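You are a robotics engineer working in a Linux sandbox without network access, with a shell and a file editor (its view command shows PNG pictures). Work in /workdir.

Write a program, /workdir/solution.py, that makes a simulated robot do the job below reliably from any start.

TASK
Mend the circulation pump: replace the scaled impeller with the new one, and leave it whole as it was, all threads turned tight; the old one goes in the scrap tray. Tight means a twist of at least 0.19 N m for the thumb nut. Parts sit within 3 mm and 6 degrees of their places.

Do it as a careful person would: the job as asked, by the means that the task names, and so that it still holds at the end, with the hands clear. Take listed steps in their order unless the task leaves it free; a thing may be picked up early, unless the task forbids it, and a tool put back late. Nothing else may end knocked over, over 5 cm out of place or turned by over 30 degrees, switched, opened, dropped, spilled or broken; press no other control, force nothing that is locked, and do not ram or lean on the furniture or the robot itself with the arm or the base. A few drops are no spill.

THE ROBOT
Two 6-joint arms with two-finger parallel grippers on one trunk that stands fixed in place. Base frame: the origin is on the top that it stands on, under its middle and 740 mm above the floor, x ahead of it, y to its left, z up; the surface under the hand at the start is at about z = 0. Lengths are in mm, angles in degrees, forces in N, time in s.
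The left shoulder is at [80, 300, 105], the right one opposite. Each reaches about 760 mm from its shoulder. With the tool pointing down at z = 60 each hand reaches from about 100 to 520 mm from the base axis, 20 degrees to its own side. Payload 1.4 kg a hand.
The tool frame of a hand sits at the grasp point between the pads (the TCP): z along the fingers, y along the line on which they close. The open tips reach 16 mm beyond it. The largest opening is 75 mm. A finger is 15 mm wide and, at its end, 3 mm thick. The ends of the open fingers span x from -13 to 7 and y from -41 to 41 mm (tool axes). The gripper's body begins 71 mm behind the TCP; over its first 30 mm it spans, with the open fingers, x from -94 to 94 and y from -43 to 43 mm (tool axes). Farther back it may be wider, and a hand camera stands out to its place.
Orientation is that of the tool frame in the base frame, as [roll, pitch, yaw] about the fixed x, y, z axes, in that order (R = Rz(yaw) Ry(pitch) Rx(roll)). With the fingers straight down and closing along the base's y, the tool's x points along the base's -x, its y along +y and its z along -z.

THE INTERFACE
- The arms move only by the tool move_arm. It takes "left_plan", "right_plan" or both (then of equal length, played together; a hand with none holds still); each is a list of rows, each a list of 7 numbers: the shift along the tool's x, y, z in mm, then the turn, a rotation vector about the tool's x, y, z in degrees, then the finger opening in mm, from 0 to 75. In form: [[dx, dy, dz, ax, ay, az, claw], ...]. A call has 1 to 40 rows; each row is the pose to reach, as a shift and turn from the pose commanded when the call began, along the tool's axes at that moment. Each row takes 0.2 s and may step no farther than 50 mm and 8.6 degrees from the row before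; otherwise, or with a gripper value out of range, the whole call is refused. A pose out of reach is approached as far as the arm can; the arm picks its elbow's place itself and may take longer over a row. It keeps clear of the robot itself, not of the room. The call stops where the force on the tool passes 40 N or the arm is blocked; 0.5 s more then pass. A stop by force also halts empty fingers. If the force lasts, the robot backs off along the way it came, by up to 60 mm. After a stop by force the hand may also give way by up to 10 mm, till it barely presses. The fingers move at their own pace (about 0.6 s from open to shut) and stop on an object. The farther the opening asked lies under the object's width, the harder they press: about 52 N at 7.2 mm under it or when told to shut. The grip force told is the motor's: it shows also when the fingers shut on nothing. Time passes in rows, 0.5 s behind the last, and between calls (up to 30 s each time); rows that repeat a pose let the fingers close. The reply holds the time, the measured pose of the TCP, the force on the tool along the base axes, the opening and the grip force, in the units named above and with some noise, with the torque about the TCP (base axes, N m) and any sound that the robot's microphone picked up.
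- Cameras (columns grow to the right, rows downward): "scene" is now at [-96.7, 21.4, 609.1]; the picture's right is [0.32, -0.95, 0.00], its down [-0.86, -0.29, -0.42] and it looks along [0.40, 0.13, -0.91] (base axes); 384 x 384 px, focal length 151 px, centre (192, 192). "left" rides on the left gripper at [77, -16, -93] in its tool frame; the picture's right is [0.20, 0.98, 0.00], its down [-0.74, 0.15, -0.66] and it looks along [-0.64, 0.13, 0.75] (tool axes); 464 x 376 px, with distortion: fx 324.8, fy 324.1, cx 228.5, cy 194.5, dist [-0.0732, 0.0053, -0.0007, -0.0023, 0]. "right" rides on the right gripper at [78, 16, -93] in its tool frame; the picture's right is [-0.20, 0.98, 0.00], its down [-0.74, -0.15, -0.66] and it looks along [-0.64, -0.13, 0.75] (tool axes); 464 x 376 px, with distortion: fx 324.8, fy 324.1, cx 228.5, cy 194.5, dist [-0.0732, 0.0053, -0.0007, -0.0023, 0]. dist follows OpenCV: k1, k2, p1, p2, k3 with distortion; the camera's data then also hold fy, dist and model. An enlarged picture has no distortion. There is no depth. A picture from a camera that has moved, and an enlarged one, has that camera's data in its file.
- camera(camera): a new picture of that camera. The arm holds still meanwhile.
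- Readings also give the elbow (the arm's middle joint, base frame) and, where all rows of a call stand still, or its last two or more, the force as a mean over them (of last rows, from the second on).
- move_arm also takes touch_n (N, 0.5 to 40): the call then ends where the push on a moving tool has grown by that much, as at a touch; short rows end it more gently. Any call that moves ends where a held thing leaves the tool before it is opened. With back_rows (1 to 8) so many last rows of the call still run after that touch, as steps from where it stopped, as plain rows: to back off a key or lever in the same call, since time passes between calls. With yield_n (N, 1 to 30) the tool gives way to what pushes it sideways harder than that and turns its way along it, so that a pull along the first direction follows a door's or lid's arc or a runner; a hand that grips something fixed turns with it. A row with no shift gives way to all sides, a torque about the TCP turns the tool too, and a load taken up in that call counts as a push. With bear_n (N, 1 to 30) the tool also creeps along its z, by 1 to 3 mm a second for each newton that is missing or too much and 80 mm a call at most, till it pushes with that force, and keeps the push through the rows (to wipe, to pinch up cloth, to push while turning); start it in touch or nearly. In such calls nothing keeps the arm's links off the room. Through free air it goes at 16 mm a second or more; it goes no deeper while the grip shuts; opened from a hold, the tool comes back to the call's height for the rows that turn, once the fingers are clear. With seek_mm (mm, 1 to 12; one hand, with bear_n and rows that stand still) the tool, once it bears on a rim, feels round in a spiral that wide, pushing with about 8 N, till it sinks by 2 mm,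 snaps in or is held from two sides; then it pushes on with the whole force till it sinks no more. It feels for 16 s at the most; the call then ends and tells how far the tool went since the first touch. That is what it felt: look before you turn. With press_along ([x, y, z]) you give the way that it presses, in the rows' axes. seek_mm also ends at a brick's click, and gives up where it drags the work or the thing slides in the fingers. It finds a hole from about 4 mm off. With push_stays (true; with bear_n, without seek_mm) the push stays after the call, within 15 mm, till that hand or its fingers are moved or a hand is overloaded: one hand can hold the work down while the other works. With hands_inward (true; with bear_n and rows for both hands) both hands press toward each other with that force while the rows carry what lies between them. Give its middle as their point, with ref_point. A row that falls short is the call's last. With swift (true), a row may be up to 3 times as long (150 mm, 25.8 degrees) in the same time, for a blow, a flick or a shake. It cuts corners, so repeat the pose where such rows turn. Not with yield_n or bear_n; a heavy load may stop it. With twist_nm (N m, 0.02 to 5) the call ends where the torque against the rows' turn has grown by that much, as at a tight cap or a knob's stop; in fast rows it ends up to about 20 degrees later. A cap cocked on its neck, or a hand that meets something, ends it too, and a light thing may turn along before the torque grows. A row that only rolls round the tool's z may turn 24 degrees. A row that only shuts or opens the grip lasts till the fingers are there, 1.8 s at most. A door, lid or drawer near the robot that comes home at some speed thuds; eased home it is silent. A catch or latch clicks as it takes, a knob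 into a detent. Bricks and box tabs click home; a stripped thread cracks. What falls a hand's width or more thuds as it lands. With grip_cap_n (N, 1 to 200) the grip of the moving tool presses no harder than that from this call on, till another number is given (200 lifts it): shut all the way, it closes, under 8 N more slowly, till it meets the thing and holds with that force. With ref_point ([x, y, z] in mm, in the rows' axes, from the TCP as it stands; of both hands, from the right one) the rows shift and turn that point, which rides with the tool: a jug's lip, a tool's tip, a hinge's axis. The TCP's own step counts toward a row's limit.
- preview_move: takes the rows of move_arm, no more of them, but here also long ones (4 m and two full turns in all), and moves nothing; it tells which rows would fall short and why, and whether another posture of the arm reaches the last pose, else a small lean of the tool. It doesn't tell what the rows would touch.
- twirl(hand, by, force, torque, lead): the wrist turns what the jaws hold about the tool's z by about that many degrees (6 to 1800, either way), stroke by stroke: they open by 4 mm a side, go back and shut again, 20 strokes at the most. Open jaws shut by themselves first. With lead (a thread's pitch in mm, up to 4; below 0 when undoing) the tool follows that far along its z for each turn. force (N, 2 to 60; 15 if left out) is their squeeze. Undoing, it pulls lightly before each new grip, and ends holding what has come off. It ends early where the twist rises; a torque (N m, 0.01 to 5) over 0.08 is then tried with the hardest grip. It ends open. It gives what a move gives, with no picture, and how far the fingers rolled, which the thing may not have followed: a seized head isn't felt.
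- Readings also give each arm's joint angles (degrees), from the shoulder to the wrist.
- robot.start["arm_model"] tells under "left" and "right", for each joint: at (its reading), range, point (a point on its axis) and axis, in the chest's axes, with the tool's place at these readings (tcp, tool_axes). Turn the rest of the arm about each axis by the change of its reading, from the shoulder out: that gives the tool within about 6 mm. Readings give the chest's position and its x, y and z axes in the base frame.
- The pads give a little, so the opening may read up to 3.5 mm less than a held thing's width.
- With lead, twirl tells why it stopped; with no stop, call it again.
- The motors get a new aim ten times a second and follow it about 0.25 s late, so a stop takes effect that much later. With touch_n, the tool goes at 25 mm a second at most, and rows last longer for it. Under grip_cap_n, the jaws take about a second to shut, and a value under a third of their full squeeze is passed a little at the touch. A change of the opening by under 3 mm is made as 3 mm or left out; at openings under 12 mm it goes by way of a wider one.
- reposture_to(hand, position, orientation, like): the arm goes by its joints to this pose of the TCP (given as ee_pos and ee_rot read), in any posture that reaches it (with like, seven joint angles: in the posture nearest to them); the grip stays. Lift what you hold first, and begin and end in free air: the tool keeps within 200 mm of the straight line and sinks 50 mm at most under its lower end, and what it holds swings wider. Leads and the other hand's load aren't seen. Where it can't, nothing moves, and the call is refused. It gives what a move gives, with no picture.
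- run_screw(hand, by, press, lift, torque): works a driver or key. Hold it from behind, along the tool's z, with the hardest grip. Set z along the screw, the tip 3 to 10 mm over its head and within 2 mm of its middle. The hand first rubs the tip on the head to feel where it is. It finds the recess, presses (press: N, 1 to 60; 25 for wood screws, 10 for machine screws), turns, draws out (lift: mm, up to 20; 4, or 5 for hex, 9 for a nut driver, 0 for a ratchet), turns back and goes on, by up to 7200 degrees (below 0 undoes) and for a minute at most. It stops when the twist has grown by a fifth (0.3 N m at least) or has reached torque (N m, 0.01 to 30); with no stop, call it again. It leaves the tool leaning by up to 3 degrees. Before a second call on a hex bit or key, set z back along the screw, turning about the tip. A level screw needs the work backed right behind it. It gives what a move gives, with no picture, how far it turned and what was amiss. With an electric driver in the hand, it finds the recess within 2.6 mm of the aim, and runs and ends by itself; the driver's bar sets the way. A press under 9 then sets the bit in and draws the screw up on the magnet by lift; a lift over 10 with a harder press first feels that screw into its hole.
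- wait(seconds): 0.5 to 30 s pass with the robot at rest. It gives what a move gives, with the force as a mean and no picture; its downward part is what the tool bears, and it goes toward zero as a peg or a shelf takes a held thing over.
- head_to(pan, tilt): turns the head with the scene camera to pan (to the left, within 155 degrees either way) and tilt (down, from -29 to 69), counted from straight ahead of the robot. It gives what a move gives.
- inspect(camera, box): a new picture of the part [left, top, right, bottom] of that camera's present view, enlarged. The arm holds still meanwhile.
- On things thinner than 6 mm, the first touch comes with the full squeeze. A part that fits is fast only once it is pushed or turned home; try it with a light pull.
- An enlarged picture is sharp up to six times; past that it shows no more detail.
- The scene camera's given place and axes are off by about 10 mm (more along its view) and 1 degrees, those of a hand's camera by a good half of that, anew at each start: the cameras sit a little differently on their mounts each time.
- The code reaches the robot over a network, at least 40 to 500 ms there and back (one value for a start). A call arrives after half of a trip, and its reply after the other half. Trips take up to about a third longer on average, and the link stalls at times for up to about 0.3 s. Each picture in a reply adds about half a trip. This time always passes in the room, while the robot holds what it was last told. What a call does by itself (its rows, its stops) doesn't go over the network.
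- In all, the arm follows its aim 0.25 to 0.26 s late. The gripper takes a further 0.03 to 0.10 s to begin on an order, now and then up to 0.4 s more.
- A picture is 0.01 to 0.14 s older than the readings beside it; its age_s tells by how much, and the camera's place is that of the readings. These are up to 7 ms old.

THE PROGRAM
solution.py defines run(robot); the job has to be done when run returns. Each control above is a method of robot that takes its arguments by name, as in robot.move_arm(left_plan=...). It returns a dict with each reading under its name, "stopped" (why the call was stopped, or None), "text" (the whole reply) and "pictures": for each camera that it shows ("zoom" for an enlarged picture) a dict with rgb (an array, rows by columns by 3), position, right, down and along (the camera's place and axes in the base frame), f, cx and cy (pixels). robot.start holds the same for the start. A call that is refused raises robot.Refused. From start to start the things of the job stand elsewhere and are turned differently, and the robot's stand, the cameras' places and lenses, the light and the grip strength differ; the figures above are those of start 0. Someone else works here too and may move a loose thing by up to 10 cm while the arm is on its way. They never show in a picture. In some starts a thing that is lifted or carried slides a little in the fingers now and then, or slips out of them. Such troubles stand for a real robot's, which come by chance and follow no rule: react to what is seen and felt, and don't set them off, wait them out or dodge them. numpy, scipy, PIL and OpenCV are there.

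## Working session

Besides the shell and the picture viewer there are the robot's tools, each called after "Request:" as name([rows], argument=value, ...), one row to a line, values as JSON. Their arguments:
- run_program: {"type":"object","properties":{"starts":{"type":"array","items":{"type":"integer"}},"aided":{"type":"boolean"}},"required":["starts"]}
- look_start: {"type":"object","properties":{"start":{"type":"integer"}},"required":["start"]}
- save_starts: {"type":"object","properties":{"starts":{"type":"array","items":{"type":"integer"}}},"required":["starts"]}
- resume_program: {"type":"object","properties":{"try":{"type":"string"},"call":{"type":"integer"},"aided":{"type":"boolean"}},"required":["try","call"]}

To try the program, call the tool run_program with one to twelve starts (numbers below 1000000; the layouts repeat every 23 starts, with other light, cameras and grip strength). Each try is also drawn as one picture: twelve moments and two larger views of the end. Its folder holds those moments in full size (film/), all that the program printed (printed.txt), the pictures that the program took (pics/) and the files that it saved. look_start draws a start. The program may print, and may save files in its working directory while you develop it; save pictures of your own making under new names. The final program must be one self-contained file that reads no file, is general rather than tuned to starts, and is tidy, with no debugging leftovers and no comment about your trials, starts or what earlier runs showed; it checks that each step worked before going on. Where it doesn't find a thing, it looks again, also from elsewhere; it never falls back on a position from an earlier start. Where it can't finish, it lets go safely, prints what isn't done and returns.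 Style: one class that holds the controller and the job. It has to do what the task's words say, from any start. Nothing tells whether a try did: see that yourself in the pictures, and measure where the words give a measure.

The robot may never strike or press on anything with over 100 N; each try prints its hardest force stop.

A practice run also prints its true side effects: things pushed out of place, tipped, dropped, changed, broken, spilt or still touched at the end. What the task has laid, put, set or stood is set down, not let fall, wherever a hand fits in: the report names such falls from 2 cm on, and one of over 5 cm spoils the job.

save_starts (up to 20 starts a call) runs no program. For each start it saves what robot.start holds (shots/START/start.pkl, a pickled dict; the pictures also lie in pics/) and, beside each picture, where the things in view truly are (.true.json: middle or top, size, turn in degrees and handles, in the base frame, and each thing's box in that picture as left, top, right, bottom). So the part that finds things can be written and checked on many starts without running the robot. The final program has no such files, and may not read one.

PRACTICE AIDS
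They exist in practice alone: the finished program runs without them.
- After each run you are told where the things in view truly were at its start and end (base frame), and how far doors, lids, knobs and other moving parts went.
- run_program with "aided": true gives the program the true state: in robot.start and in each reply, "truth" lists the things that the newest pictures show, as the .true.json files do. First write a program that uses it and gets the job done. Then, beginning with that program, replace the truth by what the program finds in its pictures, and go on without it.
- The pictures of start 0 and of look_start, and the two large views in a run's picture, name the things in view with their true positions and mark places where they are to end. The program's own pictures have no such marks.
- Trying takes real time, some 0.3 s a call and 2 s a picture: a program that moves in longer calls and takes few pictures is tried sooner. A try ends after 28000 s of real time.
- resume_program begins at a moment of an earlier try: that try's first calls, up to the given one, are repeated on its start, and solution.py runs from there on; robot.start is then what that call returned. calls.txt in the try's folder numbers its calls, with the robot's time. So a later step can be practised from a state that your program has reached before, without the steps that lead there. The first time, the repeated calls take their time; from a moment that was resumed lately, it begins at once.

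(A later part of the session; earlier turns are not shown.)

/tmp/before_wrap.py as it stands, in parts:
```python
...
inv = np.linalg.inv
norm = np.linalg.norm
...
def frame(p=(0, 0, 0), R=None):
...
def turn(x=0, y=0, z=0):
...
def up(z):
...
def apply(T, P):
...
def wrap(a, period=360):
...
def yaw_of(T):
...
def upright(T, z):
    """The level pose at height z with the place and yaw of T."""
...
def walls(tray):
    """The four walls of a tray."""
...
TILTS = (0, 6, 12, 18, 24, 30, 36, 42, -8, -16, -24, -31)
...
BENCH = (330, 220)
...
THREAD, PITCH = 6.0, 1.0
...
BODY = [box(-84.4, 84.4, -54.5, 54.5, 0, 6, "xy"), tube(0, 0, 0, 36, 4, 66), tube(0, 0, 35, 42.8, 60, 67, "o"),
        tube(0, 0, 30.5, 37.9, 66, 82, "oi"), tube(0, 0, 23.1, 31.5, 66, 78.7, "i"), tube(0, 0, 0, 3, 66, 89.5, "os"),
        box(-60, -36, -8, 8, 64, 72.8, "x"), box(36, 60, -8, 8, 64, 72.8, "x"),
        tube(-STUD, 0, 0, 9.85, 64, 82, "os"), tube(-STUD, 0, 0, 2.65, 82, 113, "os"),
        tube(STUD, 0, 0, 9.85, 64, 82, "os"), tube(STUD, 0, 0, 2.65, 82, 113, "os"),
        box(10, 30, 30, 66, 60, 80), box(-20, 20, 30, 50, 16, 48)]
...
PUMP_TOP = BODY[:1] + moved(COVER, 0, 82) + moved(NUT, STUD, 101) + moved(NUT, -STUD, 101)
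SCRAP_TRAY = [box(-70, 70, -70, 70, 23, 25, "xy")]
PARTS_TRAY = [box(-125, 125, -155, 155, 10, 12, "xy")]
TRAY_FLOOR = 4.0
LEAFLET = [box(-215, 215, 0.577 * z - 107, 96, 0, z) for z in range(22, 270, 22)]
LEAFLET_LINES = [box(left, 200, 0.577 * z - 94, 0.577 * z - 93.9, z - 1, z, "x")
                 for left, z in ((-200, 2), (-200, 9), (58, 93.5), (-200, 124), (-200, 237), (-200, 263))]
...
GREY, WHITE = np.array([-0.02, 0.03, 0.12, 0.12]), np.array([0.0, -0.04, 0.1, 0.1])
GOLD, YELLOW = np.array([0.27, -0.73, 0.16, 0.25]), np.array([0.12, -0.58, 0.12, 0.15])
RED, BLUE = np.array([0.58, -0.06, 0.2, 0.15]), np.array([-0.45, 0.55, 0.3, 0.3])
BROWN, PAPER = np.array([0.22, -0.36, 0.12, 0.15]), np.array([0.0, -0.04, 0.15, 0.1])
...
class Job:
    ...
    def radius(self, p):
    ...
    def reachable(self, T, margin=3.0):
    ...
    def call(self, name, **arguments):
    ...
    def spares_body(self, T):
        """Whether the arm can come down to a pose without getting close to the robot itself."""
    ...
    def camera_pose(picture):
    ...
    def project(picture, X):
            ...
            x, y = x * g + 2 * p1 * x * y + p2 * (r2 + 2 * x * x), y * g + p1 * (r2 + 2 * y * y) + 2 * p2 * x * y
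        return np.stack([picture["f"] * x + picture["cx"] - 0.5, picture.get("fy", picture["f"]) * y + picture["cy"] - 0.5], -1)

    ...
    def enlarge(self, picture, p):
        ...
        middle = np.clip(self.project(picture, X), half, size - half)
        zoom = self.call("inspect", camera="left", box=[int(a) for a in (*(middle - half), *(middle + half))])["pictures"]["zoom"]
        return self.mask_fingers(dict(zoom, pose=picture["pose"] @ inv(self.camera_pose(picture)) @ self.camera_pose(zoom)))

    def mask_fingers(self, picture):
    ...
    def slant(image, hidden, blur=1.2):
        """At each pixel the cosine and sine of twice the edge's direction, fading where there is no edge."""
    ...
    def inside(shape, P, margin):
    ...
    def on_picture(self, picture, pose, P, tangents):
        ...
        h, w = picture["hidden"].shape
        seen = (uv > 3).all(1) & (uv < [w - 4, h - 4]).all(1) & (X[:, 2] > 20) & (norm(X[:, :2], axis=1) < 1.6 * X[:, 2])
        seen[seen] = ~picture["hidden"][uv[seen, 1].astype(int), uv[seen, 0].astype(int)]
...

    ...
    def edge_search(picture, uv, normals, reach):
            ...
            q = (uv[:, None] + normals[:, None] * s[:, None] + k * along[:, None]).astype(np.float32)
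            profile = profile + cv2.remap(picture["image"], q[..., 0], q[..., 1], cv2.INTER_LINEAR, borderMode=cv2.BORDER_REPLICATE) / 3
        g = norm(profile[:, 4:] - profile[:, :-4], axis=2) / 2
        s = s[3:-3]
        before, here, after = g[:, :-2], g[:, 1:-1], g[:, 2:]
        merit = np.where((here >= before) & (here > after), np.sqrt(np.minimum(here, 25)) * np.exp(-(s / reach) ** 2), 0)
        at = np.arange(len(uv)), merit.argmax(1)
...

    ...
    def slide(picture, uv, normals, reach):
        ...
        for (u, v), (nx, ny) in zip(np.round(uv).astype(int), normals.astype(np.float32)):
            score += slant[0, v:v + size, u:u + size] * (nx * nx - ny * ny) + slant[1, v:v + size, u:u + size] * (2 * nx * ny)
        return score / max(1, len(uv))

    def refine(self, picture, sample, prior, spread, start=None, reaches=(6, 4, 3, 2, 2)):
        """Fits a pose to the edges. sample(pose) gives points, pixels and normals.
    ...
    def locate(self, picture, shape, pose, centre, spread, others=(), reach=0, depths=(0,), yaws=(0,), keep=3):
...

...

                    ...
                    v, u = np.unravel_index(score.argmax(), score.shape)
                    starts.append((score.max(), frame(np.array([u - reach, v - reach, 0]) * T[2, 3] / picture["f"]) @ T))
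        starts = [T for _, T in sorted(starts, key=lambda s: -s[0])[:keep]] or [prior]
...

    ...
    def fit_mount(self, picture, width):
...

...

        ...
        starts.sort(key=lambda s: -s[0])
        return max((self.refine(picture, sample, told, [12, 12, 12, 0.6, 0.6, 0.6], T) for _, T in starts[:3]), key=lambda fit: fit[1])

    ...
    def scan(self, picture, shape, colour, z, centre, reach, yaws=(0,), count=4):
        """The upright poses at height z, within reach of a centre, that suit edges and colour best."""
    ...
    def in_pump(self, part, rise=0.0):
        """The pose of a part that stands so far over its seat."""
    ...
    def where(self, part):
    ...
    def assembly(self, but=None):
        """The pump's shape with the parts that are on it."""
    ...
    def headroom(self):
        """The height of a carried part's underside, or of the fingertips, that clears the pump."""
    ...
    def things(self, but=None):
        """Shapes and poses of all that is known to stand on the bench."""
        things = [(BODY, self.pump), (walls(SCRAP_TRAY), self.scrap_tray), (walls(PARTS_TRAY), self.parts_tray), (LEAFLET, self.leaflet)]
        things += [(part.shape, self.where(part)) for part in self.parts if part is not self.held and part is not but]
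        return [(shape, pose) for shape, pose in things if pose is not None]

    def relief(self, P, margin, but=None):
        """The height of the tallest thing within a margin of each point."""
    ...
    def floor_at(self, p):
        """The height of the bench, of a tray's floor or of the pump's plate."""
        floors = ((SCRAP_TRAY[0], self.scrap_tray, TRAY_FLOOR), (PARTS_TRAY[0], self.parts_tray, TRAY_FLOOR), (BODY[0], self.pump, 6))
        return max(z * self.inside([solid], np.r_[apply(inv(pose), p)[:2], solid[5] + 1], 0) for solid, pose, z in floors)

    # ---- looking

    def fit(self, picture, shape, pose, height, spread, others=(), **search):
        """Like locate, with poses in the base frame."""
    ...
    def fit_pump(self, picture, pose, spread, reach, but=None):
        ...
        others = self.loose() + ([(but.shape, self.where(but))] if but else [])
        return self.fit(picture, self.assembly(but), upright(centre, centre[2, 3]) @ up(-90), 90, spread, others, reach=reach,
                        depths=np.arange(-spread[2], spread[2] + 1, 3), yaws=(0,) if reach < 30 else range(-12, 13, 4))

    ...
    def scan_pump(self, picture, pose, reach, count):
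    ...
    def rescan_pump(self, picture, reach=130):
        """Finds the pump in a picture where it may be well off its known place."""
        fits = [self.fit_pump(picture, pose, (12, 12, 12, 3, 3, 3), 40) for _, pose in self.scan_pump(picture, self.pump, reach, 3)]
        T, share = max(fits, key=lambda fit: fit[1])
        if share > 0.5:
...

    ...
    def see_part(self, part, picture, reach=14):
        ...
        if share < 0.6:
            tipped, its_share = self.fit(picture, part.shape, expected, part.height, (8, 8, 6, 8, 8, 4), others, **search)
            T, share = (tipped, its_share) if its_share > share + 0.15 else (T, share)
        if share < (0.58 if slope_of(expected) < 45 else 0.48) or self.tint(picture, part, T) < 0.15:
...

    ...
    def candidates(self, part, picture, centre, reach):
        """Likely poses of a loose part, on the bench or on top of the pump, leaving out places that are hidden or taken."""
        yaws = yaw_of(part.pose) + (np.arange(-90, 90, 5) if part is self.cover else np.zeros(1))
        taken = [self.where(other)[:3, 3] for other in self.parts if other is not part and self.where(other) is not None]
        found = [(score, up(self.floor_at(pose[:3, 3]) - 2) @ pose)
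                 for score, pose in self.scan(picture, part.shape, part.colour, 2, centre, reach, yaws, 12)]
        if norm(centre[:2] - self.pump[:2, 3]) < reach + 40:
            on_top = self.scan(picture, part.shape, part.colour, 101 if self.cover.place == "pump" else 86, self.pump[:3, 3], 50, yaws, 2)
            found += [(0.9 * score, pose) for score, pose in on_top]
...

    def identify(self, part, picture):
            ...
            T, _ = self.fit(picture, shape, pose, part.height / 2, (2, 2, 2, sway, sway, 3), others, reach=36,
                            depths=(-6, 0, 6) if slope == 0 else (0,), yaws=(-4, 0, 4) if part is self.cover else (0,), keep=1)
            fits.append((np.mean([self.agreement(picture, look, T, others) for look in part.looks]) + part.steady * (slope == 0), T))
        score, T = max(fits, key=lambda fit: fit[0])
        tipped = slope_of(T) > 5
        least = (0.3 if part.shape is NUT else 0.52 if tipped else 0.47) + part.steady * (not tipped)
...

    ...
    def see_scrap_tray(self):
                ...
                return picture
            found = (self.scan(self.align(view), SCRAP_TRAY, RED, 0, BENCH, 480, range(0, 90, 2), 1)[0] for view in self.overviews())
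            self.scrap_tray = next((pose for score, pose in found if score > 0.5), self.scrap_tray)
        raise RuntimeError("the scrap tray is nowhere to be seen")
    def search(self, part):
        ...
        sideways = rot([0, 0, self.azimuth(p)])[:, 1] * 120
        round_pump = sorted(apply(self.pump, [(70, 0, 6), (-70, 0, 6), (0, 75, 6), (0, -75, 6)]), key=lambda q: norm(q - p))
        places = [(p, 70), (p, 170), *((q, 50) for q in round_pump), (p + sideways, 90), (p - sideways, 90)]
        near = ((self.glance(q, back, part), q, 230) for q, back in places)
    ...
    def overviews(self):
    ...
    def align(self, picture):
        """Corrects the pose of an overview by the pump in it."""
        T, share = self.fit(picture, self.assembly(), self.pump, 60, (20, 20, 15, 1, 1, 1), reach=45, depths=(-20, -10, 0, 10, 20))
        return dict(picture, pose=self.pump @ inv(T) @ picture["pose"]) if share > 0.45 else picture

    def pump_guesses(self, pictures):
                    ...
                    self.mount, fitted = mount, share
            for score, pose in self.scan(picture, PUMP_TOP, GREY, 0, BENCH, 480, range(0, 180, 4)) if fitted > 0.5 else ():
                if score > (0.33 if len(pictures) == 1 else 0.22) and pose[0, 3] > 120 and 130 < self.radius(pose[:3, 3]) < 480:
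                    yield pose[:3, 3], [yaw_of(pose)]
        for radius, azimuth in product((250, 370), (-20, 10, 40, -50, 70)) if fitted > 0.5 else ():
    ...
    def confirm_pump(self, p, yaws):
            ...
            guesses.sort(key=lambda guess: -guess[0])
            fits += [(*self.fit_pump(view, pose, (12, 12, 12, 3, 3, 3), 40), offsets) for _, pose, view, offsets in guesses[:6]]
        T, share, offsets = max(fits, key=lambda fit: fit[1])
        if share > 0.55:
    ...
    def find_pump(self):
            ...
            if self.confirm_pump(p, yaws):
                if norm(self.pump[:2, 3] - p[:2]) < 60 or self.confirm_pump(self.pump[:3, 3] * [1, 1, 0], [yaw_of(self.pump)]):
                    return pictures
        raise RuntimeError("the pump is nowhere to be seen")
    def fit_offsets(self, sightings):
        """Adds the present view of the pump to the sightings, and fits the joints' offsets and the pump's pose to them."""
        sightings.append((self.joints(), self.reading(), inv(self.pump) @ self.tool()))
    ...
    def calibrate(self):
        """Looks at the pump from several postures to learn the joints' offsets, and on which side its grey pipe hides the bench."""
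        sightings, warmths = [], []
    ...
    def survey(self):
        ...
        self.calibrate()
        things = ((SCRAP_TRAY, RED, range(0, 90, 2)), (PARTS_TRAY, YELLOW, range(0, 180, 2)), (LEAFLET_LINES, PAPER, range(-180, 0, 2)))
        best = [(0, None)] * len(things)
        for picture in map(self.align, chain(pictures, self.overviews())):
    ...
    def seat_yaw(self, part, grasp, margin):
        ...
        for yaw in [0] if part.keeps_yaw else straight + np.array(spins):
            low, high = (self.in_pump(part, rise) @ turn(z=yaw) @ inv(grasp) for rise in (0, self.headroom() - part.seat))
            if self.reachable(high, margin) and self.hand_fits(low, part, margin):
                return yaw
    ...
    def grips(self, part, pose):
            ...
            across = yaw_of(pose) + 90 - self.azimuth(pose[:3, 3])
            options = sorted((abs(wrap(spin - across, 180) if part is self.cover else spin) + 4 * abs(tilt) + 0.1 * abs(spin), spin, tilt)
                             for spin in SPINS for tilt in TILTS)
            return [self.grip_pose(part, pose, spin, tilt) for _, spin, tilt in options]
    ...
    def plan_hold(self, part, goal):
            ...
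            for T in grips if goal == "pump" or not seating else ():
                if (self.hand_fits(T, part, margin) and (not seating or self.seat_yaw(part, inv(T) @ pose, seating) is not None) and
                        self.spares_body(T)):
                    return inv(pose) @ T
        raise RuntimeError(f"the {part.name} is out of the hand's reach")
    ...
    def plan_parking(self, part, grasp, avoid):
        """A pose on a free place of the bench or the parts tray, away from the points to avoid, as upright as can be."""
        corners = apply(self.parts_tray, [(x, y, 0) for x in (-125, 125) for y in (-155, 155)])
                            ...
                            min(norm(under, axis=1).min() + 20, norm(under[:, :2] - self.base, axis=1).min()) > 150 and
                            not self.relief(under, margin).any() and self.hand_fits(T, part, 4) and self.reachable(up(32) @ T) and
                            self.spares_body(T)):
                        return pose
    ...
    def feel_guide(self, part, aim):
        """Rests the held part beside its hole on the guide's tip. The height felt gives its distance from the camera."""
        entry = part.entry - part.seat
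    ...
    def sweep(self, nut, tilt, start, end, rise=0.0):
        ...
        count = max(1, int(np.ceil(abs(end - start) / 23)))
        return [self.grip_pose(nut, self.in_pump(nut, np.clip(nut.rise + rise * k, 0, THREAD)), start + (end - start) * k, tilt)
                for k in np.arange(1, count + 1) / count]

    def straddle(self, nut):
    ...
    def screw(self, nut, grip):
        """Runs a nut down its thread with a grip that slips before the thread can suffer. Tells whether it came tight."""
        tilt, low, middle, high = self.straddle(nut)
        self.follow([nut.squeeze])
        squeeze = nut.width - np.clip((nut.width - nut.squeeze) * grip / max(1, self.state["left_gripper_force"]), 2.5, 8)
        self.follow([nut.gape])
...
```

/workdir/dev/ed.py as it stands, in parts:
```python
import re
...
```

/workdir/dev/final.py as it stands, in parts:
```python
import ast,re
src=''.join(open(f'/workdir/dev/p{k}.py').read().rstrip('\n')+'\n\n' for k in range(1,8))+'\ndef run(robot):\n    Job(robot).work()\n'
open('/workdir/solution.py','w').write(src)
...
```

```bash
cd /workdir/dev; mkdir -p v6 && cp p?.py v6/ && cat > /tmp/wrap.py <<'EOF'
import sys; sys.path.insert(0,'/workdir/dev')
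from ed import sub
S=lambda f,a,b: sub(f'/workdir/dev/{f}.py',a,b)
S('p2','''        return np.stack([picture["f"] * x + picture["cx"] - 0.5, picture.get("fy", picture["f"]) * y + picture["cy"] - 0.5], -1)''',
'''        fx, fy = picture["f"], picture.get("fy", picture["f"])
        return np.stack([fx * x + picture["cx"] - 0.5, fy * y + picture["cy"] - 0.5], -1)''')
S('p2','''        zoom = self.call("inspect", camera="left", box=[int(a) for a in (*(middle - half), *(middle + half))])["pictures"]["zoom"]
        return self.mask_fingers(dict(zoom, pose=picture["pose"] @ inv(self.camera_pose(picture)) @ self.camera_pose(zoom)))''',
'''        window = [int(a) for a in (*(middle - half), *(middle + half))]
        zoom = self.call("inspect", camera="left", box=window)["pictures"]["zoom"]
        pose = picture["pose"] @ inv(self.camera_pose(picture)) @ self.camera_pose(zoom)
        return self.mask_fingers(dict(zoom, pose=pose))''')
S('p2','''        seen = (uv > 3).all(1) & (uv < [w - 4, h - 4]).all(1) & (X[:, 2] > 20) & (norm(X[:, :2], axis=1) < 1.6 * X[:, 2])''',
'''        ahead = (X[:, 2] > 20) & (norm(X[:, :2], axis=1) < 1.6 * X[:, 2])
        seen = ahead & (uv > 3).all(1) & (uv < [w - 4, h - 4]).all(1)''')
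S('p2','''            profile = profile + cv2.remap(picture["image"], q[..., 0], q[..., 1], cv2.INTER_LINEAR, borderMode=cv2.BORDER_REPLICATE) / 3''',
'''            profile = profile + cv2.remap(picture["image"], q[..., 0], q[..., 1], cv2.INTER_LINEAR,
                                          borderMode=cv2.BORDER_REPLICATE) / 3''')
S('p2','''        merit = np.where((here >= before) & (here > after), np.sqrt(np.minimum(here, 25)) * np.exp(-(s / reach) ** 2), 0)''',
'''        peak = (here >= before) & (here > after)
        merit = np.where(peak, np.sqrt(np.minimum(here, 25)) * np.exp(-(s / reach) ** 2), 0)''')
S('p2','''            score += slant[0, v:v + size, u:u + size] * (nx * nx - ny * ny) + slant[1, v:v + size, u:u + size] * (2 * nx * ny)''',
'''            cosine, sine = slant[:, v:v + size, u:u + size]
            score += cosine * (nx * nx - ny * ny) + sine * (2 * nx * ny)''')
S('p2','''                    starts.append((score.max(), frame(np.array([u - reach, v - reach, 0]) * T[2, 3] / picture["f"]) @ T))''',
'''                    shift = np.array([u - reach, v - reach, 0]) * T[2, 3] / picture["f"]
                    starts.append((score.max(), frame(shift) @ T))''')
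S('p2','''        return max((self.refine(picture, sample, told, [12, 12, 12, 0.6, 0.6, 0.6], T) for _, T in starts[:3]), key=lambda fit: fit[1])''',
'''        fits = [self.refine(picture, sample, told, [12, 12, 12, 0.6, 0.6, 0.6], T) for _, T in starts[:3]]
        return max(fits, key=lambda fit: fit[1])''')
S('p4','''        things = [(BODY, self.pump), (walls(SCRAP_TRAY), self.scrap_tray), (walls(PARTS_TRAY), self.parts_tray), (LEAFLET, self.leaflet)]''',
'''        things = [(BODY, self.pump), (walls(SCRAP_TRAY), self.scrap_tray), (walls(PARTS_TRAY), self.parts_tray),
                  (LEAFLET, self.leaflet)]''')
S('p4','''        floors = ((SCRAP_TRAY[0], self.scrap_tray, TRAY_FLOOR), (PARTS_TRAY[0], self.parts_tray, TRAY_FLOOR), (BODY[0], self.pump, 6))
        return max(z * self.inside([solid], np.r_[apply(inv(pose), p)[:2], solid[5] + 1], 0) for solid, pose, z in floors)''',
'''        floors = ((SCRAP_TRAY[0], self.scrap_tray, TRAY_FLOOR), (PARTS_TRAY[0], self.parts_tray, TRAY_FLOOR),
                  (BODY[0], self.pump, 6))
        return max(z * self.inside([solid], np.r_[apply(inv(pose), p)[:2], solid[5] + 1], 0)
                   for solid, pose, z in floors)''')
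S('p4','''        return self.fit(picture, self.assembly(but), upright(centre, centre[2, 3]) @ up(-90), 90, spread, others, reach=reach,
''','''        expected = upright(centre, centre[2, 3]) @ up(-90)
        return self.fit(picture, self.assembly(but), expected, 90, spread, others, reach=reach,
''')
S('p4','''        fits = [self.fit_pump(picture, pose, (12, 12, 12, 3, 3, 3), 40) for _, pose in self.scan_pump(picture, self.pump, reach, 3)]''',
'''        fits = [self.fit_pump(picture, pose, (12, 12, 12, 3, 3, 3), 40)
                for _, pose in self.scan_pump(picture, self.pump, reach, 3)]''')
S('p4','''            tipped, its_share = self.fit(picture, part.shape, expected, part.height, (8, 8, 6, 8, 8, 4), others, **search)''',
'''            tipped, its_share = self.fit(picture, part.shape, expected, part.height, (8, 8, 6, 8, 8, 4), others,
                                         **search)''')
S('p4','''"""Likely poses of a loose part, on the bench or on top of the pump, leaving out places that are hidden or taken."""''',
'''"""Likely poses of a loose part, on the bench or on the pump, leaving out places that are hidden or taken."""''')
S('p4','''        taken = [self.where(other)[:3, 3] for other in self.parts if other is not part and self.where(other) is not None]''',
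'''        taken = [self.where(other)[:3, 3] for other in self.parts
                 if other is not part and self.where(other) is not None]''')
S('p4','''            on_top = self.scan(picture, part.shape, part.colour, 101 if self.cover.place == "pump" else 86, self.pump[:3, 3], 50, yaws, 2)''',
'''            top = 101 if self.cover.place == "pump" else 86
            on_top = self.scan(picture, part.shape, part.colour, top, self.pump[:3, 3], 50, yaws, 2)''')
S('p4','''                            depths=(-6, 0, 6) if slope == 0 else (0,), yaws=(-4, 0, 4) if part is self.cover else (0,), keep=1)
            fits.append((np.mean([self.agreement(picture, look, T, others) for look in part.looks]) + part.steady * (slope == 0), T))''',
'''                            depths=(-6, 0, 6) if slope == 0 else (0,),
                            yaws=(-4, 0, 4) if part is self.cover else (0,), keep=1)
            score = np.mean([self.agreement(picture, look, T, others) for look in part.looks])
            fits.append((score + part.steady * (slope == 0), T))''')
S('p4','''            found = (self.scan(self.align(view), SCRAP_TRAY, RED, 0, BENCH, 480, range(0, 90, 2), 1)[0] for view in self.overviews())''',
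'''            found = (self.scan(self.align(view), SCRAP_TRAY, RED, 0, BENCH, 480, range(0, 90, 2), 1)[0]
                     for view in self.overviews())''')
S('p4','''        round_pump = sorted(apply(self.pump, [(70, 0, 6), (-70, 0, 6), (0, 75, 6), (0, -75, 6)]), key=lambda q: norm(q - p))''',
'''        round_pump = sorted(apply(self.pump, [(70, 0, 6), (-70, 0, 6), (0, 75, 6), (0, -75, 6)]),
                            key=lambda q: norm(q - p))''')
S('p4','''        T, share = self.fit(picture, self.assembly(), self.pump, 60, (20, 20, 15, 1, 1, 1), reach=45, depths=(-20, -10, 0, 10, 20))''',
'''        T, share = self.fit(picture, self.assembly(), self.pump, 60, (20, 20, 15, 1, 1, 1),
                            reach=45, depths=(-20, -10, 0, 10, 20))''')
S('p4','''            for score, pose in self.scan(picture, PUMP_TOP, GREY, 0, BENCH, 480, range(0, 180, 4)) if fitted > 0.5 else ():
                if score > (0.33 if len(pictures) == 1 else 0.22) and pose[0, 3] > 120 and 130 < self.radius(pose[:3, 3]) < 480:
''','''            if fitted <= 0.5:
                continue
            least = 0.33 if len(pictures) == 1 else 0.22
            for score, pose in self.scan(picture, PUMP_TOP, GREY, 0, BENCH, 480, range(0, 180, 4)):
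                if score > least and pose[0, 3] > 120 and 130 < self.radius(pose[:3, 3]) < 480:
''')
S('p4','''            fits += [(*self.fit_pump(view, pose, (12, 12, 12, 3, 3, 3), 40), offsets) for _, pose, view, offsets in guesses[:6]]''',
'''            fits += [(*self.fit_pump(view, pose, (12, 12, 12, 3, 3, 3), 40), offsets)
                     for _, pose, view, offsets in guesses[:6]]''')
S('p4','''                if norm(self.pump[:2, 3] - p[:2]) < 60 or self.confirm_pump(self.pump[:3, 3] * [1, 1, 0], [yaw_of(self.pump)]):
''','''                seen = self.pump[:3, 3] * [1, 1, 0]
                if norm(seen[:2] - p[:2]) < 60 or self.confirm_pump(seen, [yaw_of(self.pump)]):
''')
S('p4','''"""Adds the present view of the pump to the sightings, and fits the joints' offsets and the pump's pose to them."""''',
'''"""Adds the present view of the pump to the sightings, and fits the joints' offsets and its pose to them."""''')
S('p4','''"""Looks at the pump from several postures to learn the joints' offsets, and on which side its grey pipe hides the bench."""''',
'''"""Looks at the pump from several postures to learn the joints' offsets and on which side its pipe is."""''')
S('p4','''        things = ((SCRAP_TRAY, RED, range(0, 90, 2)), (PARTS_TRAY, YELLOW, range(0, 180, 2)), (LEAFLET_LINES, PAPER, range(-180, 0, 2)))''',
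'''        things = ((SCRAP_TRAY, RED, range(0, 90, 2)), (PARTS_TRAY, YELLOW, range(0, 180, 2)),
                  (LEAFLET_LINES, PAPER, range(-180, 0, 2)))''')
S('p5','''            low, high = (self.in_pump(part, rise) @ turn(z=yaw) @ inv(grasp) for rise in (0, self.headroom() - part.seat))''',
'''            low, high = (self.in_pump(part, rise) @ turn(z=yaw) @ inv(grasp)
                         for rise in (0, self.headroom() - part.seat))''')
S('p5','''            options = sorted((abs(wrap(spin - across, 180) if part is self.cover else spin) + 4 * abs(tilt) + 0.1 * abs(spin), spin, tilt)
                             for spin in SPINS for tilt in TILTS)''',
'''            skews = np.abs(wrap(SPINS - across, 180) if part is self.cover else SPINS)
            options = sorted((skew + 4 * abs(tilt) + 0.1 * abs(spin), spin, tilt)
                             for spin, skew in zip(SPINS, skews) for tilt in TILTS)''')
S('p5','''                if (self.hand_fits(T, part, margin) and (not seating or self.seat_yaw(part, inv(T) @ pose, seating) is not None) and
''','''                if (self.hand_fits(T, part, margin) and
                        (not seating or self.seat_yaw(part, inv(T) @ pose, seating) is not None) and
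''')
S('p5','''"""A pose on a free place of the bench or the parts tray, away from the points to avoid, as upright as can be."""''',
'''"""A pose on a free place of the bench or the parts tray, off the points to avoid, as upright as can be."""''')
S('p5','''                            not self.relief(under, margin).any() and self.hand_fits(T, part, 4) and self.reachable(up(32) @ T) and
                            self.spares_body(T)):''','''                            not self.relief(under, margin).any() and self.hand_fits(T, part, 4) and
                            self.reachable(up(32) @ T) and self.spares_body(T)):''')
S('p6','''"""Rests the held part beside its hole on the guide's tip. The height felt gives its distance from the camera."""''',
'''"""Rests the held part beside its hole on the guide's tip. That height gives its distance from the camera."""''')
S('p7','''        return [self.grip_pose(nut, self.in_pump(nut, np.clip(nut.rise + rise * k, 0, THREAD)), start + (end - start) * k, tilt)
                for k in''','''        return [self.grip_pose(nut, self.in_pump(nut, np.clip(nut.rise + rise * k, 0, THREAD)),
                               start + (end - start) * k, tilt)
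                for k in''')
S('p7','''"""Runs a nut down its thread with a grip that slips before the thread can suffer. Tells whether it came tight."""''',
'''"""Runs a nut down with a grip that slips before the thread can suffer. Tells whether it came tight."""''')
S('p7','''        squeeze = nut.width - np.clip((nut.width - nut.squeeze) * grip / max(1, self.state["left_gripper_force"]), 2.5, 8)''',
'''        felt = max(1, self.state["left_gripper_force"])
        squeeze = nut.width - np.clip((nut.width - nut.squeeze) * grip / felt, 2.5, 8)''')
EOF
python /tmp/wrap.py && python final.py && python -m py_compile ../solution.py && diff <(python -c "
import ast;print(ast.unparse(ast.parse(open('/tmp/before_wrap.py').read())))") <(python -c "
import ast;print(ast.unparse(ast.parse(open('/workdir/solution.py').read())))") | cut -c1-220; python -m pyflakes ../solution.py 2>&1 | head
```

```text
unused: []
dups: {'misses', 'sample'}
1626 lines; longest 120 over 130: 0
350c350,351
<         return np.stack([picture['f'] * x + picture['cx'] - 0.5, picture.get('fy', picture['f']) * y + picture['cy'] - 0.5], -1)
---
>         fx, fy = (picture['f'], picture.get('fy', picture['f']))
>         return np.stack([fx * x + picture['cx'] - 0.5, fy * y + picture['cy'] - 0.5], -1)
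363,364c364,367
<         zoom = self.call('inspect', camera='left', box=[int(a) for a in (*middle - half, *middle + half)])['pictures']['zoom']
<         return self.mask_fingers(dict(zoom, pose=picture['pose'] @ inv(self.camera_pose(picture)) @ self.camera_pose(zoom)))
---
>         window = [int(a) for a in (*middle - half, *middle + half)]
>         zoom = self.call('inspect', camera='left', box=window)['pictures']['zoom']
>         pose = picture['pose'] @ inv(self.camera_pose(picture)) @ self.camera_pose(zoom)
>         return self.mask_fingers(dict(zoom, pose=pose))
461c464,465
<         seen = (uv > 3).all(1) & (uv < [w - 4, h - 4]).all(1) & (X[:, 2] > 20) & (norm(X[:, :2], axis=1) < 1.6 * X[:, 2])
---
>         ahead = (X[:, 2] > 20) & (norm(X[:, :2], axis=1) < 1.6 * X[:, 2])
>         seen = ahead & (uv > 3).all(1) & (uv < [w - 4, h - 4]).all(1)
490c494,495
<         merit = np.where((here >= before) & (here > after), np.sqrt(np.minimum(here, 25)) * np.exp(-(s / reach) ** 2), 0)
---
>         peak = (here >= before) & (here > after)
>         merit = np.where(peak, np.sqrt(np.minimum(here, 25)) * np.exp(-(s / reach) ** 2), 0)
503c508,509
<             score += slant[0, v:v + size, u:u + size] * (nx * nx - ny * ny) + slant[1, v:v + size, u:u + size] * (2 * nx * ny)
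---
>             cosine, sine = slant[:, v:v + size, u:u + size]
>             score += cosine * (nx * nx - ny * ny) + sine * (2 * nx * ny)
547c553,554
<                     starts.append((score.max(), frame(np.array([u - reach, v - reach, 0]) * T[2, 3] / picture['f']) @ T))
---
>                     shift = np.array([u - reach, v - reach, 0]) * T[2, 3] / picture['f']
>                     starts.append((score.max(), frame(shift) @ T))
580c587,588
<         return max((self.refine(picture, sample, told, [12, 12, 12, 0.6, 0.6, 0.6], T) for _, T in starts[:3]), key=lambda fit: fit[1])
---
>         fits = [self.refine(picture, sample, told, [12, 12, 12, 0.6, 0.6, 0.6], T) for _, T in starts[:3]]
>         return max(fits, key=lambda fit: fit[1])
699c707,708
<         return self.fit(picture, self.assembly(but), upright(centre, centre[2, 3]) @ up(-90), 90, spread, others, reach=reach, depths=np.arange(-spread[2], spread[2] + 1, 3), yaws=(0,) if reach < 30 else range(-12, 13,
---
>         expected = upright(centre, centre[2, 3]) @ up(-90)
>         return self.fit(picture, self.assembly(but), expected, 90, spread, others, reach=reach, depths=np.arange(-spread[2], spread[2] + 1, 3), yaws=(0,) if reach < 30 else range(-12, 13, 4))
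769c778
<         """Likely poses of a loose part, on the bench or on top of the pump, leaving out places that are hidden or taken."""
---
>         """Likely poses of a loose part, on the bench or on the pump, leaving out places that are hidden or taken."""
774c783,784
<             on_top = self.scan(picture, part.shape, part.colour, 101 if self.cover.place == 'pump' else 86, self.pump[:3, 3], 50, yaws, 2)
---
>             top = 101 if self.cover.place == 'pump' else 86
>             on_top = self.scan(picture, part.shape, part.colour, top, self.pump[:3, 3], 50, yaws, 2)
789c799,800
<             fits.append((np.mean([self.agreement(picture, look, T, others) for look in part.looks]) + part.steady * (slope == 0), T))
---
>             score = np.mean([self.agreement(picture, look, T, others) for look in part.looks])
>             fits.append((score + part.steady * (slope == 0), T))
881,882c892,896
<             for score, pose in self.scan(picture, PUMP_TOP, GREY, 0, BENCH, 480, range(0, 180, 4)) if fitted > 0.5 else ():
<                 if score > (0.33 if len(pictures) == 1 else 0.22) and pose[0, 3] > 120 and (130 < self.radius(pose[:3, 3]) < 480):
---
>             if fitted <= 0.5:
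>                 continue
>             least = 0.33 if len(pictures) == 1 else 0.22
>             for score, pose in self.scan(picture, PUMP_TOP, GREY, 0, BENCH, 480, range(0, 180, 4)):
>                 if score > least and pose[0, 3] > 120 and (130 < self.radius(pose[:3, 3]) < 480):
910c924,925
<                 if norm(self.pump[:2, 3] - p[:2]) < 60 or self.confirm_pump(self.pump[:3, 3] * [1, 1, 0], [yaw_of(self.pump)]):
---
>                 seen = self.pump[:3, 3] * [1, 1, 0]
>                 if norm(seen[:2] - p[:2]) < 60 or self.confirm_pump(seen, [yaw_of(self.pump)]):
915c930
<         """Adds the present view of the pump to the sightings, and fits the joints' offsets and the pump's pose to them."""
---
>         """Adds the present view of the pump to the sightings, and fits the joints' offsets and its pose to them."""
934c949
<         """Looks at the pump from several postures to learn the joints' offsets, and on which side its grey pipe hides the bench."""
---
>         """Looks at the pump from several postures to learn the joints' offsets and on which side its pipe is."""
1010c1025,1026
<             options = sorted(((abs(wrap(spin - across, 180) if part is self.cover else spin) + 4 * abs(tilt) + 0.1 * abs(spin), spin, tilt) for spin in SPINS for tilt in TILTS))
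---
>             skews = np.abs(wrap(SPINS - across, 180) if part is self.cover else SPINS)
>             options = sorted(((skew + 4 * abs(tilt) + 0.1 * abs(spin), spin, tilt) for spin, skew in zip(SPINS, skews) for tilt in TILTS))
1053c1069
<         """A pose on a free place of the bench or the parts tray, away from the points to avoid, as upright as can be."""
---
>         """A pose on a free place of the bench or the parts tray, off the points to avoid, as upright as can be."""
1292c1308
<         """Rests the held part beside its hole on the guide's tip. The height felt gives its distance from the camera."""
---
>         """Rests the held part beside its hole on the guide's tip. That height gives its distance from the camera."""
1398c1414
<         """Runs a nut down its thread with a grip that slips before the thread can suffer. Tells whether it came tight."""
---
>         """Runs a nut down with a grip that slips before the thread can suffer. Tells whether it came tight."""
1401c1417,1418
<         squeeze = nut.width - np.clip((nut.width - nut.squeeze) * grip / max(1, self.state['left_gripper_force']), 2.5, 8)
---
>         felt = max(1, self.state['left_gripper_force'])
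>         squeeze = nut.width - np.clip((nut.width - nut.squeeze) * grip / felt, 2.5, 8)
python3.13: No module named pyflakes
```

Request:
run_program(starts=[112,113,114,115,116,117,118,119,120,121,122,123], aided=false)

```text
start 112: the program ran to its end; ended at 1042 s after 813 calls; force stops 0; side effects: none; picture: runs/025_start112/film.png
truly, at the start (base frame, mm): pump motor middle [411.0, 114.0, 57.0], turned -179.0 degrees; new impeller middle [456.0, 347.0, 18.0], turned -137.0 degrees; pump cover middle [410.0, 119.0, 105.0], turned -179.0 degrees; thumb nut middle [478.0, 120.0, 109.0], turned -179.0 degrees; thumb nut middle [342.0, 118.0, 109.0], turned -179.0 degrees; scrap top [232.0, -25.0, 4.0], turned -126.0 degrees; parts tray middle [561.0, 322.0, 6.0], turned -137.0 degrees; scrap tray middle [232.0, -25.0, 13.0], turned -126.0 degrees; leaflet middle [559.0, -59.0, 133.0], turned -134.0 degrees
truly, at the end (base frame, mm): pump motor middle [410.0, 113.0, 57.0], turned -179.0 degrees; new impeller middle [410.0, 118.0, 82.0], turned -171.0 degrees; pump cover middle [410.0, 118.0, 105.0], turned -179.0 degrees; thumb nut middle [478.0, 119.0, 109.0], turned -13.0 degrees; thumb nut middle [342.0, 117.0, 109.0], turned 66.0 degrees; scaled impeller middle [234.0, -27.0, 18.0], turned 146.0 degrees; scrap top [232.0, -25.0, 4.0], turned -126.0 degrees; scrap tray middle [232.0, -25.0, 13.0], turned -126.0 degrees; leaflet middle [559.0, -59.0, 133.0], turned -134.0 degrees

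start 113: the program ran to its end; ended at 1403 s after 874 calls; force stops 0; side effects: none; picture: runs/025_start113/film.png
truly, at the start (base frame, mm): pump motor middle [390.0, 160.0, 57.0], turned -126.0 degrees; new impeller middle [476.0, 376.0, 18.0], turned -116.0 degrees; pump cover middle [386.0, 163.0, 105.0], turned -126.0 degrees; thumb nut middle [427.0, 218.0, 109.0], turned -126.0 degrees; thumb nut middle [346.0, 109.0, 109.0], turned -126.0 degrees; scrap top [244.0, -18.0, 4.0], turned -165.0 degrees; parts tray middle [583.0, 390.0, 6.0], turned -116.0 degrees; scrap tray middle [244.0, -18.0, 13.0], turned -165.0 degrees; leaflet middle [590.0, -25.0, 133.0], turned -135.0 degrees
truly, at the end (base frame, mm): pump motor middle [390.0, 161.0, 57.0], turned -126.0 degrees; pump cover middle [386.0, 164.0, 105.0], turned -126.0 degrees; thumb nut middle [426.0, 218.0, 109.0], turned 26.0 degrees; thumb nut middle [346.0, 109.0, 109.0], turned -78.0 degrees; scaled impeller middle [244.0, -10.0, 18.0], turned -163.0 degrees; scrap top [244.0, -18.0, 4.0], turned -165.0 degrees; scrap tray middle [244.0, -18.0, 13.0], turned -165.0 degrees; leaflet middle [590.0, -25.0, 133.0], turned -135.0 degrees

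start 114: the program ran to its end; ended at 1215 s after 738 calls; force stops 0; side effects: none; picture: runs/025_start114/film.png
truly, at the start (base frame, mm): pump motor middle [370.0, 240.0, 57.0], turned 172.0 degrees; guide ring middle [370.0, 245.0, 88.0], turned 172.0 degrees; pump cover middle [370.0, 245.0, 105.0], turned 172.0 degrees; thumb nut middle [438.0, 235.0, 109.0], turned 172.0 degrees; scaled impeller middle [370.0, 245.0, 82.0], turned 172.0 degrees; scrap top [296.0, 13.0, 4.0], turned -115.0 degrees; scrap tray middle [296.0, 13.0, 13.0], turned -115.0 degrees; parts tray middle [646.0, 431.0, 6.0], turned -136.0 degrees; leaflet middle [626.0, 12.0, 133.0], turned -135.0 degrees
truly, at the end (base frame, mm): pump motor middle [370.0, 240.0, 57.0], turned 172.0 degrees; new impeller middle [371.0, 245.0, 82.0], turned -134.0 degrees; pump cover middle [370.0, 245.0, 105.0], turned 172.0 degrees; scaled impeller middle [299.0, 13.0, 18.0], turned 130.0 degrees; scrap top [296.0, 13.0, 4.0], turned -115.0 degrees; scrap tray middle [296.0, 13.0, 13.0], turned -115.0 degrees; leaflet middle [626.0, 12.0, 133.0], turned -135.0 degrees

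start 115: the program ran to its end; ended at 1173 s after 731 calls; force stops 0; side effects: none; picture: runs/025_start115/film.png
truly, at the start (base frame, mm): pump motor middle [293.0, 203.0, 57.0], turned -136.0 degrees; new impeller middle [437.0, 347.0, 18.0], turned -122.0 degrees; pump cover middle [290.0, 207.0, 105.0], turned -136.0 degrees; thumb nut middle [338.0, 254.0, 109.0], turned -136.0 degrees; thumb nut middle [241.0, 159.0, 109.0], turned -136.0 degrees; scrap top [222.0, -49.0, 4.0], turned -98.0 degrees; parts tray middle [545.0, 351.0, 6.0], turned -122.0 degrees; leaflet middle [520.0, -95.0, 133.0], turned -135.0 degrees; scrap tray middle [222.0, -49.0, 13.0], turned -98.0 degrees
truly, at the end (base frame, mm): pump motor middle [292.0, 204.0, 57.0], turned -134.0 degrees; new impeller middle [289.0, 208.0, 82.0], turned -152.0 degrees; pump cover middle [288.0, 208.0, 105.0], turned -134.0 degrees; thumb nut middle [241.0, 159.0, 109.0], turned 126.0 degrees; scaled impeller middle [223.0, -47.0, 18.0], turned -177.0 degrees; scrap top [222.0, -49.0, 4.0], turned -98.0 degrees; leaflet middle [520.0, -95.0, 133.0], turned -135.0 degrees; scrap tray middle [222.0, -49.0, 13.0], turned -98.0 degrees; parts tray middle [545.0, 351.0, 6.0], turned -122.0 degrees

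start 116: the program ran to its end; ended at 966 s after 764 calls; force stops 0; side effects: none; picture: runs/025_start116/film.png
truly, at the start (base frame, mm): pump motor middle [378.0, 119.0, 57.0], turned -115.0 degrees; new impeller middle [500.0, 359.0, 18.0], turned -133.0 degrees; pump cover middle [373.0, 121.0, 105.0], turned -115.0 degrees; thumb nut middle [402.0, 183.0, 109.0], turned -115.0 degrees; thumb nut middle [345.0, 60.0, 109.0], turned -115.0 degrees; scrap top [215.0, -67.0, 4.0], turned -155.0 degrees; parts tray middle [607.0, 342.0, 6.0], turned -133.0 degrees; leaflet middle [499.0, -105.0, 133.0], turned -133.0 degrees; scrap tray middle [215.0, -67.0, 13.0], turned -155.0 degrees
truly, at the end (base frame, mm): pump motor middle [377.0, 119.0, 57.0], turned -115.0 degrees; new impeller middle [373.0, 122.0, 82.0], turned -170.0 degrees; pump cover middle [373.0, 122.0, 105.0], turned -116.0 degrees; thumb nut middle [402.0, 183.0, 109.0], turned 68.0 degrees; thumb nut middle [344.0, 60.0, 109.0], turned 168.0 degrees; scaled impeller middle [217.0, -69.0, 18.0], turned -152.0 degrees; scrap top [215.0, -67.0, 4.0], turned -155.0 degrees; leaflet middle [499.0, -105.0, 133.0], turned -133.0 degrees; scrap tray middle [215.0, -67.0, 13.0], turned -155.0 degrees

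start 117: the program ran to its end; ended at 1013 s after 721 calls; force stops 0; side effects: none; picture: runs/025_start117/film.png
truly, at the start (base frame, mm): pump motor middle [282.0, 84.0, 57.0], turned -139.0 degrees; new impeller middle [432.0, 337.0, 18.0], turned -135.0 degrees; pump cover middle [279.0, 88.0, 105.0], turned -139.0 degrees; thumb nut middle [331.0, 132.0, 109.0], turned -139.0 degrees; thumb nut middle [227.0, 44.0, 109.0], turned -139.0 degrees; scrap top [167.0, -79.0, 4.0], turned -133.0 degrees; parts tray middle [538.0, 315.0, 6.0], turned -135.0 degrees; scrap tray middle [167.0, -79.0, 13.0], turned -133.0 degrees; leaflet middle [520.0, -95.0, 133.0], turned -135.0 degrees
truly, at the end (base frame, mm): pump motor middle [282.0, 84.0, 57.0], turned -139.0 degrees; new impeller middle [279.0, 87.0, 82.0], turned 177.0 degrees; pump cover middle [279.0, 88.0, 105.0], turned -139.0 degrees; thumb nut middle [330.0, 132.0, 109.0], turned 109.0 degrees; thumb nut middle [228.0, 43.0, 109.0], turned 116.0 degrees; scaled impeller middle [168.0, -77.0, 18.0], turned -170.0 degrees; scrap top [167.0, -79.0, 4.0], turned -133.0 degrees; leaflet middle [520.0, -95.0, 133.0], turned -135.0 degrees; scrap tray middle [167.0, -79.0, 13.0], turned -133.0 degrees; parts tray middle [538.0, 315.0, 6.0], turned -135.0 degrees

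start 118: the program ran to its end; ended at 965 s after 736 calls; force stops 0; side effects: none; picture: runs/025_start118/film.png
truly, at the start (base frame, mm): pump motor middle [387.0, 246.0, 57.0], turned 167.0 degrees; new impeller middle [478.0, 432.0, 18.0], turned -135.0 degrees; pump cover middle [389.0, 251.0, 105.0], turned 167.0 degrees; thumb nut middle [322.0, 267.0, 109.0], turned 167.0 degrees; scrap top [192.0, 21.0, 4.0], turned -137.0 degrees; scrap tray middle [192.0, 21.0, 13.0], turned -137.0 degrees; leaflet middle [555.0, 11.0, 133.0], turned -135.0 degrees
truly, at the end (base frame, mm): pump motor middle [387.0, 247.0, 57.0], turned 167.0 degrees; new impeller middle [388.0, 251.0, 82.0], turned -160.0 degrees; guide ring middle [389.0, 252.0, 88.0], turned 167.0 degrees; pump cover middle [389.0, 251.0, 105.0], turned 167.0 degrees; thumb nut middle [455.0, 236.0, 109.0], turned 96.0 degrees; thumb nut middle [322.0, 267.0, 109.0], turned 59.0 degrees; scaled impeller middle [191.0, 23.0, 18.0], turned 110.0 degrees; scrap top [192.0, 21.0, 4.0], turned -137.0 degrees; scrap tray middle [192.0, 21.0, 13.0], turned -137.0 degrees; leaflet middle [555.0, 11.0, 133.0], turned -135.0 degrees; parts tray middle [584.0, 412.0, 6.0], turned -135.0 degrees

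start 119: the program ran to its end; ended at 1012 s after 714 calls; force stops 0; side effects: none; picture: runs/025_start119/film.png
truly, at the start (base frame, mm): pump motor middle [297.0, 275.0, 57.0], turned -136.0 degrees; new impeller middle [450.0, 411.0, 18.0], turned -133.0 degrees; pump cover middle [293.0, 278.0, 105.0], turned -136.0 degrees; thumb nut middle [244.0, 231.0, 109.0], turned -136.0 degrees; scrap top [183.0, 67.0, 4.0], turned -44.0 degrees; parts tray middle [556.0, 393.0, 6.0], turned -133.0 degrees; leaflet middle [520.0, -25.0, 133.0], turned -135.0 degrees; scrap tray middle [183.0, 67.0, 13.0], turned -44.0 degrees
truly, at the end (base frame, mm): pump motor middle [297.0, 274.0, 57.0], turned -136.0 degrees; new impeller middle [293.0, 278.0, 83.0], turned -155.0 degrees; pump cover middle [293.0, 278.0, 105.0], turned -135.0 degrees; thumb nut middle [245.0, 230.0, 109.0], turned 120.0 degrees; scaled impeller middle [185.0, 66.0, 18.0], turned 167.0 degrees; scrap top [183.0, 67.0, 4.0], turned -44.0 degrees; leaflet middle [520.0, -25.0, 133.0], turned -135.0 degrees; parts tray middle [556.0, 393.0, 6.0], turned -133.0 degrees; scrap tray middle [183.0, 67.0, 13.0], turned -44.0 degrees

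start 120: the program ran to its end; ended at 970 s after 743 calls; force stops 0; side effects: none; picture: runs/025_start120/film.png
truly, at the start (base frame, mm): pump motor middle [331.0, 176.0, 57.0], turned -166.0 degrees; new impeller middle [468.0, 423.0, 18.0], turned -134.0 degrees; pump cover middle [330.0, 181.0, 105.0], turned -166.0 degrees; thumb nut middle [396.0, 197.0, 109.0], turned -166.0 degrees; thumb nut middle [264.0, 164.0, 109.0], turned -166.0 degrees; scrap top [166.0, -19.0, 4.0], turned -131.0 degrees; parts tray middle [575.0, 402.0, 6.0], turned -134.0 degrees; leaflet middle [520.0, -25.0, 133.0], turned -135.0 degrees; scrap tray middle [166.0, -19.0, 13.0], turned -131.0 degrees
truly, at the end (base frame, mm): pump motor middle [331.0, 176.0, 57.0], turned -166.0 degrees; pump cover middle [330.0, 181.0, 105.0], turned -166.0 degrees; thumb nut middle [396.0, 197.0, 109.0], turned 41.0 degrees; thumb nut middle [264.0, 164.0, 109.0], turned 113.0 degrees; scaled impeller middle [163.0, -21.0, 18.0], turned 148.0 degrees; scrap top [166.0, -19.0, 4.0], turned -131.0 degrees; leaflet middle [520.0, -25.0, 133.0], turned -135.0 degrees; scrap tray middle [166.0, -19.0, 13.0], turned -131.0 degrees; parts tray middle [575.0, 402.0, 6.0], turned -134.0 degrees

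start 121: the program ran to its end; ended at 1111 s after 771 calls; force stops 0; side effects: none; picture: runs/025_start121/film.png
truly, at the start (base frame, mm): pump motor middle [426.0, 143.0, 57.0], turned -121.0 degrees; new impeller middle [479.0, 375.0, 18.0], turned -125.0 degrees; pump cover middle [422.0, 145.0, 105.0], turned -121.0 degrees; thumb nut middle [457.0, 203.0, 109.0], turned -121.0 degrees; thumb nut middle [387.0, 87.0, 109.0], turned -121.0 degrees; scrap top [237.0, 2.0, 4.0], turned -174.0 degrees; parts tray middle [587.0, 372.0, 6.0], turned -125.0 degrees; scrap tray middle [237.0, 2.0, 13.0], turned -174.0 degrees; leaflet middle [555.0, -60.0, 133.0], turned -135.0 degrees
truly, at the end (base frame, mm): pump motor middle [426.0, 142.0, 57.0], turned -121.0 degrees; new impeller middle [421.0, 145.0, 82.0], turned -158.0 degrees; pump cover middle [421.0, 145.0, 105.0], turned -121.0 degrees; thumb nut middle [456.0, 203.0, 109.0], turned 90.0 degrees; thumb nut middle [386.0, 87.0, 109.0], turned 107.0 degrees; scaled impeller middle [236.0, 4.0, 18.0], turned -157.0 degrees; scrap top [237.0, 2.0, 4.0], turned -174.0 degrees; scrap tray middle [237.0, 2.0, 13.0], turned -174.0 degrees; leaflet middle [555.0, -60.0, 133.0], turned -135.0 degrees

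start 122: the program ran to its end; ended at 965 s after 737 calls; force stops 0; side effects: none; picture: runs/025_start122/film.png
truly, at the start (base frame, mm): pump motor middle [287.0, 265.0, 57.0], turned -73.0 degrees; new impeller middle [123.0, 503.0, 18.0], turned -84.0 degrees; pump cover middle [282.0, 264.0, 105.0], turned -74.0 degrees; scrap top [220.0, 69.0, 4.0], turned -90.0 degrees; leaflet middle [485.0, 300.0, 133.0], turned -90.0 degrees; scrap tray middle [220.0, 69.0, 13.0], turned -90.0 degrees; parts tray middle [206.0, 573.0, 6.0], turned -84.0 degrees
truly, at the end (base frame, mm): pump motor middle [287.0, 262.0, 57.0], turned -73.0 degrees; new impeller middle [283.0, 261.0, 82.0], turned -167.0 degrees; pump cover middle [282.0, 261.0, 105.0], turned -73.0 degrees; thumb nut middle [303.0, 196.0, 109.0], turned -131.0 degrees; scaled impeller middle [220.0, 70.0, 18.0], turned -119.0 degrees; scrap top [220.0, 69.0, 4.0], turned -90.0 degrees; parts tray middle [206.0, 573.0, 6.0], turned -84.0 degrees; leaflet middle [485.0, 300.0, 133.0], turned -90.0 degrees; scrap tray middle [220.0, 69.0, 13.0], turned -90.0 degrees

start 123: the program ran to its end; ended at 1088 s after 741 calls; force stops 0; side effects: none; picture: runs/025_start123/film.png
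truly, at the start (base frame, mm): pump motor middle [298.0, 202.0, 57.0], turned -161.0 degrees; new impeller middle [455.0, 422.0, 18.0], turned -128.0 degrees; pump cover middle [297.0, 206.0, 105.0], turned -161.0 degrees; thumb nut middle [361.0, 228.0, 109.0], turned -161.0 degrees; thumb nut middle [232.0, 184.0, 109.0], turned -161.0 degrees; scrap top [179.0, 4.0, 4.0], turned -141.0 degrees; parts tray middle [563.0, 414.0, 6.0], turned -128.0 degrees; leaflet middle [520.0, -25.0, 133.0], turned -135.0 degrees; scrap tray middle [179.0, 4.0, 13.0], turned -141.0 degrees
truly, at the end (base frame, mm): pump motor middle [298.0, 202.0, 57.0], turned -161.0 degrees; pump cover middle [296.0, 206.0, 105.0], turned -161.0 degrees; thumb nut middle [360.0, 229.0, 109.0], turned 26.0 degrees; thumb nut middle [232.0, 184.0, 109.0], turned 85.0 degrees; scaled impeller middle [180.0, 5.0, 18.0], turned 154.0 degrees; scrap top [179.0, 4.0, 4.0], turned -141.0 degrees; leaflet middle [520.0, -25.0, 133.0], turned -135.0 degrees; scrap tray middle [179.0, 4.0, 13.0], turned -141.0 degrees; parts tray middle [563.0, 414.0, 6.0], turned -128.0 degrees
```

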